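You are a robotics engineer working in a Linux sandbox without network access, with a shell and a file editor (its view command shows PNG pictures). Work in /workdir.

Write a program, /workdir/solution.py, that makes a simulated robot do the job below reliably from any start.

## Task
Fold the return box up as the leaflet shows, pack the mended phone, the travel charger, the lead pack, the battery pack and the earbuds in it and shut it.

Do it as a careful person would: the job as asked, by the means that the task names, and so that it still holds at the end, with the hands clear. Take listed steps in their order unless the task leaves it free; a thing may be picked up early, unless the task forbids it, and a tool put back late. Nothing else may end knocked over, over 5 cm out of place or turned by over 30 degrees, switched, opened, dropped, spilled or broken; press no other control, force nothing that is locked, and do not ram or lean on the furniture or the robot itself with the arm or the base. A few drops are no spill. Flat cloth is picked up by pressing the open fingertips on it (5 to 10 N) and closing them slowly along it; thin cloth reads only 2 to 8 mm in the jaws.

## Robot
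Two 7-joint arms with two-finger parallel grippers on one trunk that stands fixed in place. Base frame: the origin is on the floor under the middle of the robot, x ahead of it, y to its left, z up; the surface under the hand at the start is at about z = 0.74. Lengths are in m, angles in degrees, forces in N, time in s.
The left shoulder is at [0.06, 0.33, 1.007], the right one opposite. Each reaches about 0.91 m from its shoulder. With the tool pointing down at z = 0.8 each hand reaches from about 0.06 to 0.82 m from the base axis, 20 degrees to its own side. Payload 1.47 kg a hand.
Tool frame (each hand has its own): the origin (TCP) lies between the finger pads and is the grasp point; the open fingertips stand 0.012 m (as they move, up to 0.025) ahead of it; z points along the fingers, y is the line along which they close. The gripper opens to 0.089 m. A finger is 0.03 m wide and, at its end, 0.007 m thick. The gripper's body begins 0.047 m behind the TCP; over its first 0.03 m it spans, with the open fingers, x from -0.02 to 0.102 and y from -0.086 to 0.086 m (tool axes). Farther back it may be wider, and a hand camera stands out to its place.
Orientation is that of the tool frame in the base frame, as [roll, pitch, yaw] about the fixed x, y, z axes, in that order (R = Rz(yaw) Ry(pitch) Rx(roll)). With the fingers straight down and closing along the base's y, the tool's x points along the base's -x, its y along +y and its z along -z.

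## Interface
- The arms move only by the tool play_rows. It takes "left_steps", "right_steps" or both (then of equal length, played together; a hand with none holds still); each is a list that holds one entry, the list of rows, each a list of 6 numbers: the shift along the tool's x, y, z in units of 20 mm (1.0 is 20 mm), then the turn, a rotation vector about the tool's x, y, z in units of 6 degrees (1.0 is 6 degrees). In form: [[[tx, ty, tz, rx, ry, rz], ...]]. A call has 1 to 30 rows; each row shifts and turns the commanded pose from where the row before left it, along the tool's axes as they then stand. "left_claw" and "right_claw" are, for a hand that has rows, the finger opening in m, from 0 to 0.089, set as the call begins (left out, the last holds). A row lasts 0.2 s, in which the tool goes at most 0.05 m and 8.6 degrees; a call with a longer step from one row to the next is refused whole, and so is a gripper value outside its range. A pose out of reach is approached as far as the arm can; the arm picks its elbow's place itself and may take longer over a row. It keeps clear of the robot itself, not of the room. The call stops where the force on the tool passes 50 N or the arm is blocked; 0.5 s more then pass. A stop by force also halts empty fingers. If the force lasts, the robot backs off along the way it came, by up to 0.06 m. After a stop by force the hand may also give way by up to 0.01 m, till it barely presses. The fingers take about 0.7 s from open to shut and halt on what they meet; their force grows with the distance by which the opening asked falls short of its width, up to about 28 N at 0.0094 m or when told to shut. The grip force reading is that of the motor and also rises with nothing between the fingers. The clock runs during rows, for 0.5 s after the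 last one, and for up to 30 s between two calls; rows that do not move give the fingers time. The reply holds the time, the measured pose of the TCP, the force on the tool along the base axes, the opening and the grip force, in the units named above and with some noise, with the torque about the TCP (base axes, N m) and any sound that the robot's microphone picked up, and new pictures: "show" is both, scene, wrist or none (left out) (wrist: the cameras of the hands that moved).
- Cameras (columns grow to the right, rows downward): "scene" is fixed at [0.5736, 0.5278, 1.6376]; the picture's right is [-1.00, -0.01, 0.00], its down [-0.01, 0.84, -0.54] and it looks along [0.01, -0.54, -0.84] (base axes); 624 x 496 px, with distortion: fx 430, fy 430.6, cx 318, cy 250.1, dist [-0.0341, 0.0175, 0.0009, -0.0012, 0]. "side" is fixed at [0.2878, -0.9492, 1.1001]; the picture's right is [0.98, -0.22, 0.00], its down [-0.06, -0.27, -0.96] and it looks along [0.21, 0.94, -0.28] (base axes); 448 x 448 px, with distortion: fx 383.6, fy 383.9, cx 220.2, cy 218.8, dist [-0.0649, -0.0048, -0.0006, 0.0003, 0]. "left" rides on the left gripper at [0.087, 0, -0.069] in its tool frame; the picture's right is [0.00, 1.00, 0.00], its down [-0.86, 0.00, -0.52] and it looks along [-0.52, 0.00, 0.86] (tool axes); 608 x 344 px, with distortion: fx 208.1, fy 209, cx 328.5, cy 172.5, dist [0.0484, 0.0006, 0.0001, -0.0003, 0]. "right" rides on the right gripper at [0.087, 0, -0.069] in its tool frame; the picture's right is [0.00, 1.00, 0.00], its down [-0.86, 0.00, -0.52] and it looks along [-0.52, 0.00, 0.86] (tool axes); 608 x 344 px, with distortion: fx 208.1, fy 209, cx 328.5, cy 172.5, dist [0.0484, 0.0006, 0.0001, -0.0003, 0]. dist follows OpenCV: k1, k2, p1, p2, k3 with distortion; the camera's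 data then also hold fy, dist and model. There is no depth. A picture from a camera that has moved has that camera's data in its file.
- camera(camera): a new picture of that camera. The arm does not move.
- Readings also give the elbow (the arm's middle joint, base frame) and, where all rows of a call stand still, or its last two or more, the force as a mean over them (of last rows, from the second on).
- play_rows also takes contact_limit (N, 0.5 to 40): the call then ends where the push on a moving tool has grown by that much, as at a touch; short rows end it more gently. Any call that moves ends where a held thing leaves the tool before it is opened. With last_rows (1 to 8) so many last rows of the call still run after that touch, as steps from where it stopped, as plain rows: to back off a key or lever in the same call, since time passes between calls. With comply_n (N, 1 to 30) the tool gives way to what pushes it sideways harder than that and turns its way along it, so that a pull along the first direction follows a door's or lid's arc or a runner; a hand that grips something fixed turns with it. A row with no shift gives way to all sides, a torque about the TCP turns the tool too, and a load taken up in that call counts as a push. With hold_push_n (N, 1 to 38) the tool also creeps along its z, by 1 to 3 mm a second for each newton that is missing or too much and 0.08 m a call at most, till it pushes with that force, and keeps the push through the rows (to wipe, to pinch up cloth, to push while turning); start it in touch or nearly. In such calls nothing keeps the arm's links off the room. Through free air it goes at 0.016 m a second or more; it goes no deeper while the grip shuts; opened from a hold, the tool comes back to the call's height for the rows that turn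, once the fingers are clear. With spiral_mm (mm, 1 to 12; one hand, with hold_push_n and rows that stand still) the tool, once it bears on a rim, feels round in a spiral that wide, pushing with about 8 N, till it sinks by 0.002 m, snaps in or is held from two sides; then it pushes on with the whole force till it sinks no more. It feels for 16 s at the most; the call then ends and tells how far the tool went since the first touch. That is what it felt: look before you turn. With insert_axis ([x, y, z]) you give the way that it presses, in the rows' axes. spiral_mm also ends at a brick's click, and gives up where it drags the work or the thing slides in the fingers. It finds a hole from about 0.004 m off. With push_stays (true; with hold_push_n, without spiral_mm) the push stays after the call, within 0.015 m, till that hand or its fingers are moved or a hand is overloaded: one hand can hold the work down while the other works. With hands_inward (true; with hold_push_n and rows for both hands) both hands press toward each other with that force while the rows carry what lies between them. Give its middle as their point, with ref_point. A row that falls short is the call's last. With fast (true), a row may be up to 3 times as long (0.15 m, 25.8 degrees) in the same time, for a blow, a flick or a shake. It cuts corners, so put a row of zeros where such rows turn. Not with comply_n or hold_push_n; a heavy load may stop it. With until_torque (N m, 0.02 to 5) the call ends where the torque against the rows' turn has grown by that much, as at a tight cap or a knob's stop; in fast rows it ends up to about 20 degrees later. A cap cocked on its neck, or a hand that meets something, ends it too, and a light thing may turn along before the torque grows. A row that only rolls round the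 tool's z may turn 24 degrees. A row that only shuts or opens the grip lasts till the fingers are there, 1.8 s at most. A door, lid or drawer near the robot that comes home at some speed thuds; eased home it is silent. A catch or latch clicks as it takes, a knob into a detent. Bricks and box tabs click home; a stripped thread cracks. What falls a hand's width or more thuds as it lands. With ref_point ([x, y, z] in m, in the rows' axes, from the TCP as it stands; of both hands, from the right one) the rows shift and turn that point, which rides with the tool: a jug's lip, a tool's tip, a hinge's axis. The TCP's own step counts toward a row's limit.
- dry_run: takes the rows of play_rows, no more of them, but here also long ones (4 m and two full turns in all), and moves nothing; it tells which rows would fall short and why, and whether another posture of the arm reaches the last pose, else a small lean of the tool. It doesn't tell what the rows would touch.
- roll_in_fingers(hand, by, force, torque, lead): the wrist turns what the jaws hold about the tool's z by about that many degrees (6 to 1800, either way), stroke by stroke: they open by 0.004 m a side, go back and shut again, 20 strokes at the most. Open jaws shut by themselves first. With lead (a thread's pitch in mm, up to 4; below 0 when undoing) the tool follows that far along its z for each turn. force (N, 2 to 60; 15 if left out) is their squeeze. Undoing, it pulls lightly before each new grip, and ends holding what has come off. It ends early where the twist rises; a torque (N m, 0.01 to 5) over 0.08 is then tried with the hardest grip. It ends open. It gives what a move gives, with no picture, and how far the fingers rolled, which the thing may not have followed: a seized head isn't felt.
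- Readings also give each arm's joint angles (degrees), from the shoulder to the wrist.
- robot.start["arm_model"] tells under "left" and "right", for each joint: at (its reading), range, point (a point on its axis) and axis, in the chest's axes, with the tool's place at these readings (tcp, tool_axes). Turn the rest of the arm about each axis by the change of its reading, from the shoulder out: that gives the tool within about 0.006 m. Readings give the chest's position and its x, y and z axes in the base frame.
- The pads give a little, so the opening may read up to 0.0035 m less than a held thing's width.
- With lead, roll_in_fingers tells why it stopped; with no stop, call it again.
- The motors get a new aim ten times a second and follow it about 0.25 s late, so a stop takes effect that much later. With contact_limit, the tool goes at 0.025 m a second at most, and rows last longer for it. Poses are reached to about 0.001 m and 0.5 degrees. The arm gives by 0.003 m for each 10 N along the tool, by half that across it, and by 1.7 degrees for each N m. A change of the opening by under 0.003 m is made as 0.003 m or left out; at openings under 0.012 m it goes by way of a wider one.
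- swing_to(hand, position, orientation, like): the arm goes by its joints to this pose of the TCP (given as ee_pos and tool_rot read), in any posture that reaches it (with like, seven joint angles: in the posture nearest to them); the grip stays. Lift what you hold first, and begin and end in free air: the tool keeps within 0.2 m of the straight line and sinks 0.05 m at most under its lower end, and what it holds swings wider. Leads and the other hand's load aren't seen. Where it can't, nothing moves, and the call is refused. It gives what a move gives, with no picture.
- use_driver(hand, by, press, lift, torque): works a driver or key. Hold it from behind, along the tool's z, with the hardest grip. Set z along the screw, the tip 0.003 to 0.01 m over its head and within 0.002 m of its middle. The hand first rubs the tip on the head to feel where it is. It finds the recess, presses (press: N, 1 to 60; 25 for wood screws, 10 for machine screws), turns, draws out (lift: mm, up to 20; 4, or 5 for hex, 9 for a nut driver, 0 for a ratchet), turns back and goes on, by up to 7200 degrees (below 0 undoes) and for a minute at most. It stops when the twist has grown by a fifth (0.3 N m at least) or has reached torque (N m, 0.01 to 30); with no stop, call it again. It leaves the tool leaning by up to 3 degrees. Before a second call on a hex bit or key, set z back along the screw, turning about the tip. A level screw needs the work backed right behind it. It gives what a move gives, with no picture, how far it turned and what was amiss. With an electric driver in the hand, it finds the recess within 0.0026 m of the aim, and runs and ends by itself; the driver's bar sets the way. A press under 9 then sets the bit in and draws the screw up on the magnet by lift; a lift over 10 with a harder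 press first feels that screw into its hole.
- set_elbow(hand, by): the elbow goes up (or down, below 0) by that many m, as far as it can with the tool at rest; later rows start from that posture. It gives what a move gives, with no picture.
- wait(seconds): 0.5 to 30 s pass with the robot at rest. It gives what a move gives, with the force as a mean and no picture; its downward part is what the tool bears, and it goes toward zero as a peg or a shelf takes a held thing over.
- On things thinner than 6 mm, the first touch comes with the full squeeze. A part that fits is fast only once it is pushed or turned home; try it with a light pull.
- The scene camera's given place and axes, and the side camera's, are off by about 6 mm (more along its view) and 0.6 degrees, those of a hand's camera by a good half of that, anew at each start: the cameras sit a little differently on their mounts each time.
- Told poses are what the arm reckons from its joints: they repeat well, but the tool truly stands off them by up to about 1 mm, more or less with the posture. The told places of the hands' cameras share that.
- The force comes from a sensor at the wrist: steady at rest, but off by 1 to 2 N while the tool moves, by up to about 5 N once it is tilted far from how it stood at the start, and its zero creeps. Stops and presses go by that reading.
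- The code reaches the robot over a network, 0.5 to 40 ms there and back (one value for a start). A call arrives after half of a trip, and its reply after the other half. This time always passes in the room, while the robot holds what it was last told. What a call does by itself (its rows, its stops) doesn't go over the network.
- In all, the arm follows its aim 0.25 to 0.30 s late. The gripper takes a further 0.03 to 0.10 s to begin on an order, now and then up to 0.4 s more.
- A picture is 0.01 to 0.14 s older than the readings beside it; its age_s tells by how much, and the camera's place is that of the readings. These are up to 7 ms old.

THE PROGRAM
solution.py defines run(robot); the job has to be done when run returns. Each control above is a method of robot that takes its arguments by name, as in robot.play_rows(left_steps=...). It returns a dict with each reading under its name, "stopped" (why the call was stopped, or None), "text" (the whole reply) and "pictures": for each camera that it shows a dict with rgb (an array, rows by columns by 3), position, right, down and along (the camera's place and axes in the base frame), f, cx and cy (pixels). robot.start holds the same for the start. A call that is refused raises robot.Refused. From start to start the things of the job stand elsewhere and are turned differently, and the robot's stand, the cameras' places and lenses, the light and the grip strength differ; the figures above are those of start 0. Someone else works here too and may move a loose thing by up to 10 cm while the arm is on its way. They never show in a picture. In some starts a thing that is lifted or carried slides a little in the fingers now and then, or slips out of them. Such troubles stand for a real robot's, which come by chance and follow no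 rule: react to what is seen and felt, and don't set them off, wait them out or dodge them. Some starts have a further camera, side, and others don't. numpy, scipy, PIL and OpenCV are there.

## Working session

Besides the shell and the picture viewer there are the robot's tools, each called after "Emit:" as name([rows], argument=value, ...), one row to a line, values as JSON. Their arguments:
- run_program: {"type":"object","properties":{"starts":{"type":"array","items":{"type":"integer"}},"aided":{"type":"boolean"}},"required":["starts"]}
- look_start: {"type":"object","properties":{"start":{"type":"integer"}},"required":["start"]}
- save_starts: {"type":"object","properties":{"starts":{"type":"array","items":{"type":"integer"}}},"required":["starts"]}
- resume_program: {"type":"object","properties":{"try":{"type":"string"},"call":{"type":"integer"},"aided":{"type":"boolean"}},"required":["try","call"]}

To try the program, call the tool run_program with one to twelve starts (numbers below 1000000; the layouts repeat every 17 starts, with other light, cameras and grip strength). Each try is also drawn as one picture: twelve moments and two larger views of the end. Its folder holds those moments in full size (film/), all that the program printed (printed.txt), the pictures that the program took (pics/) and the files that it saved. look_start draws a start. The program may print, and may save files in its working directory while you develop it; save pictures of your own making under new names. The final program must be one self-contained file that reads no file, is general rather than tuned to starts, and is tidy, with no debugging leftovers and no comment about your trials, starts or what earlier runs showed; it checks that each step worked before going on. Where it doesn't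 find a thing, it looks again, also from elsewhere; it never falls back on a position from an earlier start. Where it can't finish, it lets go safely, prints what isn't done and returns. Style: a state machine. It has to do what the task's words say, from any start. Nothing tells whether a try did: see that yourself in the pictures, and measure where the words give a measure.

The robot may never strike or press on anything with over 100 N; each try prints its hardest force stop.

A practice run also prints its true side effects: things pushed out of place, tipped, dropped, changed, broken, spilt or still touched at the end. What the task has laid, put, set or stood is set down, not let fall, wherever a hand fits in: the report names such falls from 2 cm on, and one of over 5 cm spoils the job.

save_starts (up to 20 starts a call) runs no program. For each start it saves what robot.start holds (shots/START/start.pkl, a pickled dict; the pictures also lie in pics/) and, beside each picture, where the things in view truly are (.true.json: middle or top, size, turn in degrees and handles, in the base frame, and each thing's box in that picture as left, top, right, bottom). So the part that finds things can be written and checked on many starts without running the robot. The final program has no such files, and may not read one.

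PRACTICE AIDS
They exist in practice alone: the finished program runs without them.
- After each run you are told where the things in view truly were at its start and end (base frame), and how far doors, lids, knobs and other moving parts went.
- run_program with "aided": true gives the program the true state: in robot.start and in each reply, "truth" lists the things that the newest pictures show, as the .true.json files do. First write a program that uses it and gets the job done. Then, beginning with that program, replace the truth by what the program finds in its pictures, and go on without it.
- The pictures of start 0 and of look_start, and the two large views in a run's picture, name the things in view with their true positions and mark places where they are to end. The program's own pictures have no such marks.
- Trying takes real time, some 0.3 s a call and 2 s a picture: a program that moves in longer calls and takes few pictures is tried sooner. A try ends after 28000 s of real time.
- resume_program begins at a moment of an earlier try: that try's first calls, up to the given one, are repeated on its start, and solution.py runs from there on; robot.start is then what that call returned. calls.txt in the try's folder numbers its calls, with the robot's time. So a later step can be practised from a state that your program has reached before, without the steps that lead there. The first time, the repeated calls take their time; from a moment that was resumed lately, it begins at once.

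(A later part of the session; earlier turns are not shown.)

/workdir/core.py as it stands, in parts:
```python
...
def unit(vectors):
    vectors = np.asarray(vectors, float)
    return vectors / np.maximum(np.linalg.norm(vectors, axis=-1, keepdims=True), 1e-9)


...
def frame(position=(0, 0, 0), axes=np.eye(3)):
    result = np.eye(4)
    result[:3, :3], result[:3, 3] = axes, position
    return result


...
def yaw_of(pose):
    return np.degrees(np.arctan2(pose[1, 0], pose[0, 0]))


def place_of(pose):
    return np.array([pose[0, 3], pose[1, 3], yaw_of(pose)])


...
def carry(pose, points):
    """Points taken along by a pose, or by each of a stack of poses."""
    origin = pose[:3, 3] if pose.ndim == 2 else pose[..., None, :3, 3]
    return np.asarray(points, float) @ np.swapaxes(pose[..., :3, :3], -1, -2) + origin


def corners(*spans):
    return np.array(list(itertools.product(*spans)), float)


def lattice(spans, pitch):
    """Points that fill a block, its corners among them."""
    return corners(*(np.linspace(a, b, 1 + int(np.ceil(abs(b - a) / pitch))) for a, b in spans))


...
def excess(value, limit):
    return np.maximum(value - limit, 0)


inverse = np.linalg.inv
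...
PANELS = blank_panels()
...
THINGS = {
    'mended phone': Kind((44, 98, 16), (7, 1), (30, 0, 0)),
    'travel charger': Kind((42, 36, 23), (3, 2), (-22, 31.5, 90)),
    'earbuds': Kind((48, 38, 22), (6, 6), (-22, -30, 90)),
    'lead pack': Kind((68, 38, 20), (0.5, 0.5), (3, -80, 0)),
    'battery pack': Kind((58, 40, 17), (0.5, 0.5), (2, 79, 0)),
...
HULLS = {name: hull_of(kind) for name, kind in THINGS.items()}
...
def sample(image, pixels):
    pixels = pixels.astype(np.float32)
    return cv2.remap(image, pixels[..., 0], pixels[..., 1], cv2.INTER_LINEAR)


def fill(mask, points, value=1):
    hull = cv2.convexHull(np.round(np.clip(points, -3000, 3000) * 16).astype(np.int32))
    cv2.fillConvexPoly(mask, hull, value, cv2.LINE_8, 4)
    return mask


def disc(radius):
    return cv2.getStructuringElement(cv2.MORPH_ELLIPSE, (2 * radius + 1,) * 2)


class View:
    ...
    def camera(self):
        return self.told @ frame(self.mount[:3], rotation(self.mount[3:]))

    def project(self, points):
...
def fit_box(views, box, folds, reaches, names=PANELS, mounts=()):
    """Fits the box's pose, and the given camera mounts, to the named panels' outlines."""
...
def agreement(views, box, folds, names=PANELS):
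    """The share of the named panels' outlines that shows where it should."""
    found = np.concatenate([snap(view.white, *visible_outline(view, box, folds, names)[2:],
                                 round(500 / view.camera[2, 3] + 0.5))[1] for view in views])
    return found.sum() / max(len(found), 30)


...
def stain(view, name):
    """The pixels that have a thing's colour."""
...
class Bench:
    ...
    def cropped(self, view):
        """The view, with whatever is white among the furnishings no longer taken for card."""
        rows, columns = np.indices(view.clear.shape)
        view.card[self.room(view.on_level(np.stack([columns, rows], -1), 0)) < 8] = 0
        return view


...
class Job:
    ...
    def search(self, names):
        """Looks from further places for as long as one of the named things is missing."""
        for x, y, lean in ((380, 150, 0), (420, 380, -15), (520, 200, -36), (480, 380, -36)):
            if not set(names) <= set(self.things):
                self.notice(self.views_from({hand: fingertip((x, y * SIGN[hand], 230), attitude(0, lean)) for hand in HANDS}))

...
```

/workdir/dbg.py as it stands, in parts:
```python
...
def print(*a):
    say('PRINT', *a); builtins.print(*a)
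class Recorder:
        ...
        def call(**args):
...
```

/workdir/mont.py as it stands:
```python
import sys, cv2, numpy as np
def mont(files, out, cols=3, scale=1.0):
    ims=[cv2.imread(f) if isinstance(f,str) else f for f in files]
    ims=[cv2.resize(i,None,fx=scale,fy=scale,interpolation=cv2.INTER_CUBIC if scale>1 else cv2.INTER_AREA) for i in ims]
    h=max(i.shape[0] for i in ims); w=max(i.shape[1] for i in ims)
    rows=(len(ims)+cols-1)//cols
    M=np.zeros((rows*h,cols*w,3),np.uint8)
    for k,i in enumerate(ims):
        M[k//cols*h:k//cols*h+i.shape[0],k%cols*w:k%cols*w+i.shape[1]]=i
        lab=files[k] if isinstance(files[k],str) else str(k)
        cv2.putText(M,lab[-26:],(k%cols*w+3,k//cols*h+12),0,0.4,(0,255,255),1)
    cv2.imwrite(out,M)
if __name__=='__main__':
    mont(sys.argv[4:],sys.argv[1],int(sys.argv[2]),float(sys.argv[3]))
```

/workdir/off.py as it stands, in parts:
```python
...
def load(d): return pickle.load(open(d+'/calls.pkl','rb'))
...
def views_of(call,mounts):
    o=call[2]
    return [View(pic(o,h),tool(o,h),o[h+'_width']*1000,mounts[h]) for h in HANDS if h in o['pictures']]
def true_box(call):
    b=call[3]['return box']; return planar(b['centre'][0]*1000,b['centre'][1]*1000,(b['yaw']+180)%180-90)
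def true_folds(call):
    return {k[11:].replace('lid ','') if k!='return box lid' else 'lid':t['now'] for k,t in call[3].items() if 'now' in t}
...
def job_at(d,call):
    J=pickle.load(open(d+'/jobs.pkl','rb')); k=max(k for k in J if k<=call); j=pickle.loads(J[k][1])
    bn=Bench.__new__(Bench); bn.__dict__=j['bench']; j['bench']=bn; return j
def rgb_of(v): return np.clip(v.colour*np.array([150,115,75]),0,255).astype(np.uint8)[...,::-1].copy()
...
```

```bash
cd /workdir && cat > t24.py <<'E'
from off import *
import sys
TRAY=[n for n in PANELS if n not in ('back wall','lid','flap','left wing','right wing')]
for d in sorted(glob.glob('runs/05[2-4]_start*')):
    J=pickle.load(open(d+'/jobs.pkl','rb')); ks=[k for k in J if J[k][0] in('SHUT','PACK')]
    if not ks: continue
    C=load(d)
    for k in (ks[0],ks[min(5,len(ks)-1)]):
        j=job_at(d,k); vs=[j['bench'].cropped(v) for kk in (k-1,k) for v in views_of(C[kk],j['mounts'])]
        if len(vs)<2: continue
        B=true_box(C[k]); tf=true_folds(C[k]); e=lambda b: place_of(inverse(B)@b)
        a=fit_box(vs,j['box'],j['folds'],(5,3,2),TRAY)
        print(d[5:],k,'BW %.0f/%.0f lid %.0f flap %.0f/%.0f'%(j['folds']['back wall'],tf['back wall'],tf['lid'],j['folds']['flap'],tf['flap']),e(j['box']),'tray',e(a),'%.2f'%agreement(vs,a,j['folds'],TRAY),'true folds',e(fit_box(vs,j['box'],tf,(5,3,2))))
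E
python t24.py
```

```text
052_start102 217 BW 37/37 lid -1 flap 53/52 [0.8 0.6 0.3] tray [0.8 1.  0.5] 0.85 true folds [0.9 0.6 0.5]
052_start102 294 BW 37/24 lid -1 flap 53/52 [ 0.5  0.8 -0.3] tray [ 0.5  1.1 -0.1] 0.94 true folds [ 0.6  0.4 -0.2]
052_start103 258 BW 37/38 lid -1 flap 53/56 [-1.   0.3 -0.8] tray [-1.1  0.7 -0.4] 0.86 true folds [ 1.3 -0.8 -0.6]
052_start103 350 BW 37/38 lid -1 flap 53/56 [-0.6 -2.3 -0.2] tray [-1.  -2.5 -0.7] 0.70 true folds [ 1.5 -1.1 -0.5]
052_start104 309 BW 36/37 lid -2 flap 62/56 [ 0.1 -1.5  0.8] tray [-0.2 -2.   0.1] 0.69 true folds [-0.5  1.4  0.1]
052_start105 227 BW 37/37 lid 0 flap 60/56 [ 0.4 -2.6  0.1] tray [ 0.3 -2.7 -0. ] 0.74 true folds [ 0.3 -1.8 -0. ]
052_start105 335 BW 37/37 lid 0 flap 60/56 [ 2.8 -2.5  0.1] tray [ 0.4 -2.8 -0. ] 0.73 true folds [ 0.3 -1.6 -0. ]
053_start106 290 BW 37/35 lid 2 flap 55/51 [-0.2 -0.6 -0.3] tray [-0.7 -0.7 -0.3] 0.93 true folds [-0.8 -0.7 -0.3]
053_start107 268 BW 37/33 lid 3 flap 48/45 [-0.1  0.4  0.7] tray [-0.3  0.3  0.4] 0.93 true folds [-0.6  0.3  0.3]
053_start107 268 BW 37/33 lid 3 flap 48/45 [-0.1  0.4  0.7] tray [-0.3  0.3  0.4] 0.93 true folds [-0.6  0.3  0.3]
053_start108 227 BW 37/33 lid 1 flap 55/55 [-0.2  0.3 -0.4] tray [-0.4  0.3 -0.2] 0.90 true folds [-0.4  0.1 -0.4]
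053_start108 227 BW 37/33 lid 1 flap 55/55 [-0.2  0.3 -0.4] tray [-0.4  0.3 -0.2] 0.90 true folds [-0.4  0.1 -0.4]
053_start109 268 BW 37/29 lid 7 flap 55/51 [ 5.3  0.4 -0.7] tray [ 0.7  0.4 -0.4] 0.89 true folds [ 0.7  0.5 -0.5]
053_start109 349 BW 37/29 lid 7 flap 55/51 [ 5.4  0.4 -0.5] tray [ 0.8  0.4 -0.6] 0.89 true folds [ 0.8  0.5 -0.5]
053_start110 293 BW 25/6 lid 35 flap 55/53 [ 1.3 -0.8 -0.5] tray [ 1.3 -0.8 -0.5] 0.91 true folds [ 1.  -0.9 -0.4]
053_start111 249 BW 37/15 lid 27 flap 46/44 [1.7 1.3 0.6] tray [1.7 1.3 0.5] 0.92 true folds [1.3 1.1 0.5]
053_start111 327 BW 28/15 lid 27 flap 46/44 [1.9 1.1 0.7] tray [1.9 1.1 0.6] 0.88 true folds [1.6 1.  0.5]
054_start107 274 BW 37/37 lid -2 flap 55/56 [-1.1 -0.5 -0.1] tray [-1.3 -0.2  0.1] 0.94 true folds [-1.4 -0.4  0. ]
054_start107 355 BW 37/37 lid -2 flap 55/56 [-0.6 -0.5 -0.1] tray [-0.9 -0.3  0.1] 0.93 true folds [-0.9 -0.4  0.1]
054_start108 226 BW 37/38 lid -2 flap 55/55 [ 0.3 -0.  -0.2] tray [-0.5  0.2 -0. ] 0.92 true folds [-0.4  0.2 -0.1]
054_start108 306 BW 37/38 lid -2 flap 55/55 [ 0.  -0.2 -0.2] tray [-0.7 -0.1 -0.2] 0.87 true folds [-0.7 -0.1 -0.2]
054_start111 234 BW 37/36 lid 0 flap 55/55 [2.5 1.1 0.3] tray [1.3 0.9 0.3] 0.94 true folds [1.8 1.2 0.2]
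054_start111 315 BW 37/36 lid 0 flap 55/55 [2.2 0.6 0.3] tray [1.6 0.5 0.3] 0.86 true folds [1.8 0.9 0.2]
054_start112 251 BW 37/37 lid 0 flap 55/52 [ 1.1 -0.  -0.1] tray [ 1.1 -0.  -0.1] 0.90 true folds [ 1.3 -0.1 -0.1]
054_start112 317 BW 37/36 lid 0 flap 55/52 [ 1.3  0.5 -0.2] tray [ 1.   0.4 -0.4] 0.92 true folds [ 1.   0.3 -0.3]
054_start113 226 BW 37/38 lid -0 flap 55/56 [ 0.2 -0.5  0.4] tray [ 0.5 -0.4  0.5] 0.90 true folds [ 0.9 -0.5  0.4]
```

```bash
cd /workdir && cat > t25.py <<'E'
from off import *
import sys,re
ims=[]
for d in sys.argv[1:]:
    C=load(d); L=open(d+'/log.txt').read().split('\n')
    i=max(i for i,l in enumerate(L) if l.startswith('  placed travel')); k=int(re.search(r'call (\d+)',next(l for l in L[i:] if l.startswith('STATE'))).group(1)); j=job_at(d,k)
    row=[]
    for kk in (k-1,k):
        for v in views_of(C[kk],j['mounts']):
            im=rgb_of(v); im2=im.copy(); b=v.colour[...,1]
            around=cv2.morphologyEx(b,cv2.MORPH_CLOSE,disc(22))
            im2[(b<0.55*around)&(stain(v,'travel charger')>0)]=(0,255,255)
            c=v.project(j['box'][:3,3]).round().astype(int); x0=np.clip(c[0]-100,0,408); y0=np.clip(c[1]-65,0,214)
            row+=[cv2.resize(a[y0:y0+130,x0:x0+200],None,fx=2,fy=2,interpolation=cv2.INTER_NEAREST) for a in (im,im2)]
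    if len(row)==4: ims.append(np.hstack(row))
cv2.imwrite('v/a.png',np.vstack(ims))
E
python t25.py runs/054_start107 runs/054_start108 runs/054_start111 runs/054_start112
```

```text
(no output)
```

View /workdir/v/a.png

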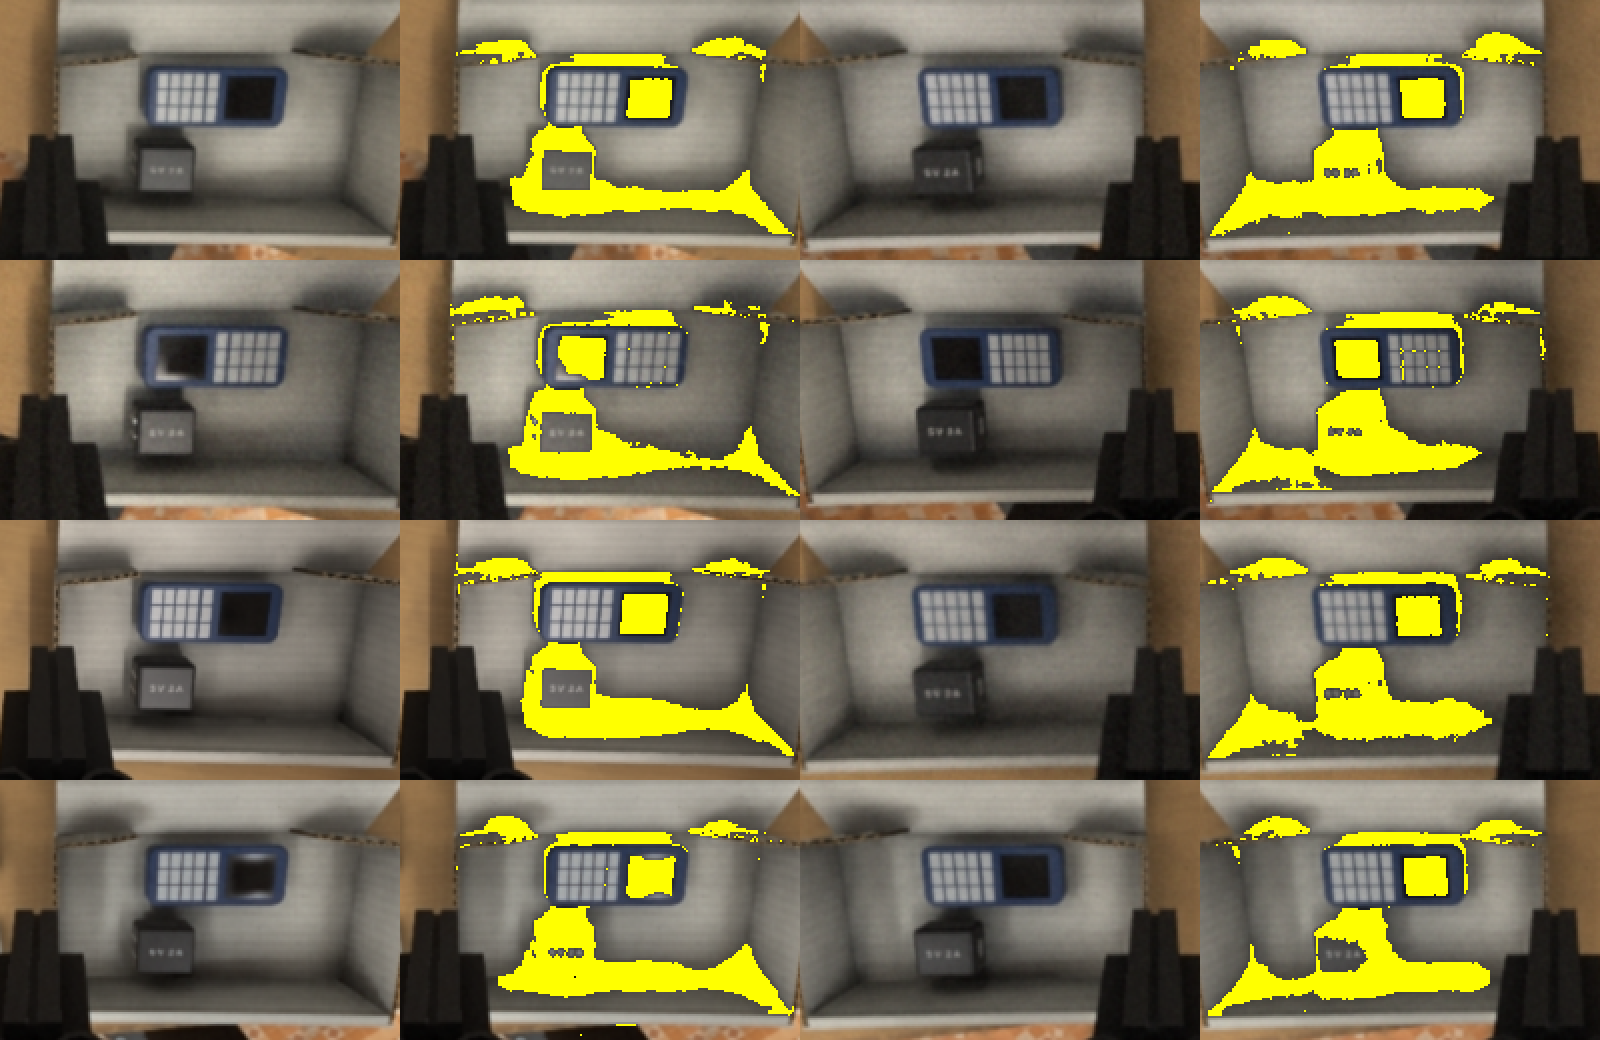

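```bash
cd /workdir && cat > stray.py <<'E'
from off import *

def edge_marks(kind):
    half, marks = np.divide(kind.size, 2) - kind.rounding[1], []
    for along, first, second in (np.roll(np.eye(3), k, 0) for k in range(3)):
        count = round(half @ along / 6)
        for a, b, share in corners((-1, 1), (-1, 1), (np.arange(count) + 0.5) / count * 1.8 - 0.9):
            marks.append(((share * along + a * first + b * second) * half, along, a * first, b * second))
    return np.swapaxes(marks, 0, 1)

def likeness(view, name, others):
    if name == 'travel charger':
        image = -np.log(view.colour.max(-1)) / 0.5
    else:
        image = cv2.morphologyEx(cv2.medianBlur(stain(view, name), 3), cv2.MORPH_CLOSE, disc(13)).astype(np.float32)
    clear = view.clear.copy()
    if name == 'travel charger':
        for other, pose in others.items():
            fill(clear, view.project(carry(pose, HULLS[other] * 1.1)), 0)
    return np.where(clear, cv2.GaussianBlur(image, (0, 0), 0.8), np.nan).astype(np.float32)

def outline_score(views, images, name, middles, axes, blur):
    points, along, first, second = edge_marks(THINGS[name])
    total = 0
    for view, image in zip(views, images):
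        eye = np.einsum('nij,ni->nj', axes, view.camera[:3, 3] - middles)
        rays = eye[:, None] - points
        a, b = np.sum(rays * first, -1), np.sum(rays * second, -1)
        normal = unit(abs(b)[..., None] * first + abs(a)[..., None] * second)
        inner, outer = (sample(image, view.project(middles[:, None] + (points + normal * (THINGS[name].rounding[1] + k * blur)) @ np.swapaxes(axes, 1, 2))) for k in (-1, 1))
        step = np.nan_to_num(np.clip(inner - outer, -1, 1), nan=NEUTRAL)
        rim = a * b < 0
        if name == 'travel charger': step = np.maximum(step, -FLIP * step)
        total += np.sum(step * rim, 1) / rim.sum(1)
    return total / len(views)
NEUTRAL=0.2; FLIP=0.5
def find_stray(views, name, spot, others, verbose=False):
    images = [likeness(view, name, others) for view in views]
    chance = np.random.default_rng(0)
    grid = lattice(((-100, 100), (-100, 100), (8, 64)), 7) + spot * (1, 1, 0)
    votes = sum(np.nan_to_num(sample(cv2.GaussianBlur(np.nan_to_num(image), (0, 0), 8), view.project(grid.reshape(-1, 9, 3)))) for view, image in zip(views, images)).ravel()
    n = 4000
    middles = grid[chance.choice(np.argsort(-votes)[:SEEDS[name=='travel charger']], n)]
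    turns = Rotation.from_euler('z', chance.uniform(0, 180, (n,1)), degrees=True) * Rotation.from_rotvec(chance.normal(size=(n, 3)) * chance.uniform(0, 1, (n, 1)))
    for blur, keep in zip(np.geomspace(6, 1.5, 14), np.geomspace(150, 8, 14).astype(int)):
        axes = turns.as_matrix()
        lowest = middles[:, 2] - abs(axes[:, 2]) @ (np.divide(THINGS[name].size, 2) - THINGS[name].rounding[1]) - THINGS[name].rounding[1]
        middles[:, 2] += excess(0, lowest)
        scores = outline_score(views, images, name, middles, axes, blur)
        best = np.argsort(-scores)[:keep]
        result = scores[best[0]], frame(middles[best[0]], axes[best[0]])
        parents = np.resize(best, 900)
        noise = chance.normal(size=(900, 6)) * chance.uniform(0, blur, (900, 1)) * (np.arange(900) >= keep)[:, None]
        middles, turns = middles[parents] + noise[:, :3] * 0.7, Rotation.from_rotvec(noise[:, 3:] * 2 / max(THINGS[name].size)) * turns[parents]
    return result
SEEDS={False:25,True:150}
def report(name, call, res):
    s,P=res; t=call[3][name]; c=np.array(t['centre'])*1000-(0,0,740)
    tilt=np.degrees(np.arccos(min(1,abs(P[2,2])))); dy=(yaw_of(P)-t['yaw']+90)%180-90
    return '%s s%.2f e%s dyaw %.0f tilt %.0f/%d'%(name[:4],s,(P[:3,3]-c).round(0),dy,tilt,t['tilt'])
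if __name__=='__main__':
    import sys,re
    for d in sys.argv[1:]:
        C=load(d); L=open(d+'/log.txt').read().split('\n')
        for i,l in enumerate(L):
            m=re.match(r'  placed (.*?) \[.*\] (\S+) ',l)
            if not m or float(m.group(2))>25: continue
            name=m.group(1); k=int(re.search(r'call (\d+)',next(l for l in L[i:] if l.startswith('STATE'))).group(1)); j=job_at(d,k)
            vs=[v for kk in (k-1,k) for v in views_of(C[kk],j['mounts'])]
            t=time.process_time(); res=find_stray(vs,name,j['things'][name][:3,3],{n:p for n,p in j['things'].items() if n!=name})
            print(d[-3:],report(name,C[k],res),'%.1fs'%(time.process_time()-t))
E
python stray.py runs/054_start107 runs/054_start108 runs/054_start111 runs/054_start112
```

```text
107 mend s0.59 e[-0. -1. -0.] dyaw -0 tilt 8/0 0.4s
107 trav s0.42 e[-87.  34.  50.] dyaw -37 tilt 44/0 0.3s
107 earb s0.66 e[-3. -1.  2.] dyaw -0 tilt 6/0 0.2s
107 lead s0.65 e[-1.  0.  2.] dyaw -0 tilt 3/0 0.4s
107 batt s0.56 e[ 0. -2.  5.] dyaw 2 tilt 12/0 0.3s
108 mend s0.60 e[-1.  1. -1.] dyaw -0 tilt 6/0 0.4s
108 trav s0.62 e[-25. -21.  17.] dyaw 33 tilt 64/0 0.3s
108 earb s0.52 e[-2.  1.  1.] dyaw 2 tilt 4/0 0.2s
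108 lead s0.64 e[-1.  1.  3.] dyaw -1 tilt 6/0 0.4s
108 batt s0.52 e[-2.  1. -0.] dyaw -0 tilt 4/0 0.3s
111 mend s0.57 e[ 1.  1. -2.] dyaw -0 tilt 2/0 0.4s
111 trav s0.53 e[ -3. -39.  52.] dyaw -5 tilt 60/0 0.3s
111 earb s0.59 e[ 0.  2. -1.] dyaw 1 tilt 5/0 0.2s
111 lead s0.60 e[2. 2. 3.] dyaw 0 tilt 7/0 0.4s
111 batt s0.59 e[1. 1. 1.] dyaw 4 tilt 7/0 0.3s
112 mend s0.64 e[ 1.  0. -1.] dyaw -0 tilt 7/0 0.5s
112 trav s0.66 e[-27.  -0.  17.] dyaw 42 tilt 54/0 0.3s
112 earb s0.53 e[-1.  1.  1.] dyaw 2 tilt 7/0 0.2s
112 lead s0.61 e[28. -4. 27.] dyaw -55 tilt 83/0 0.2s
112 batt s0.58 e[ 2. -1.  3.] dyaw 3 tilt 8/0 0.3s
```

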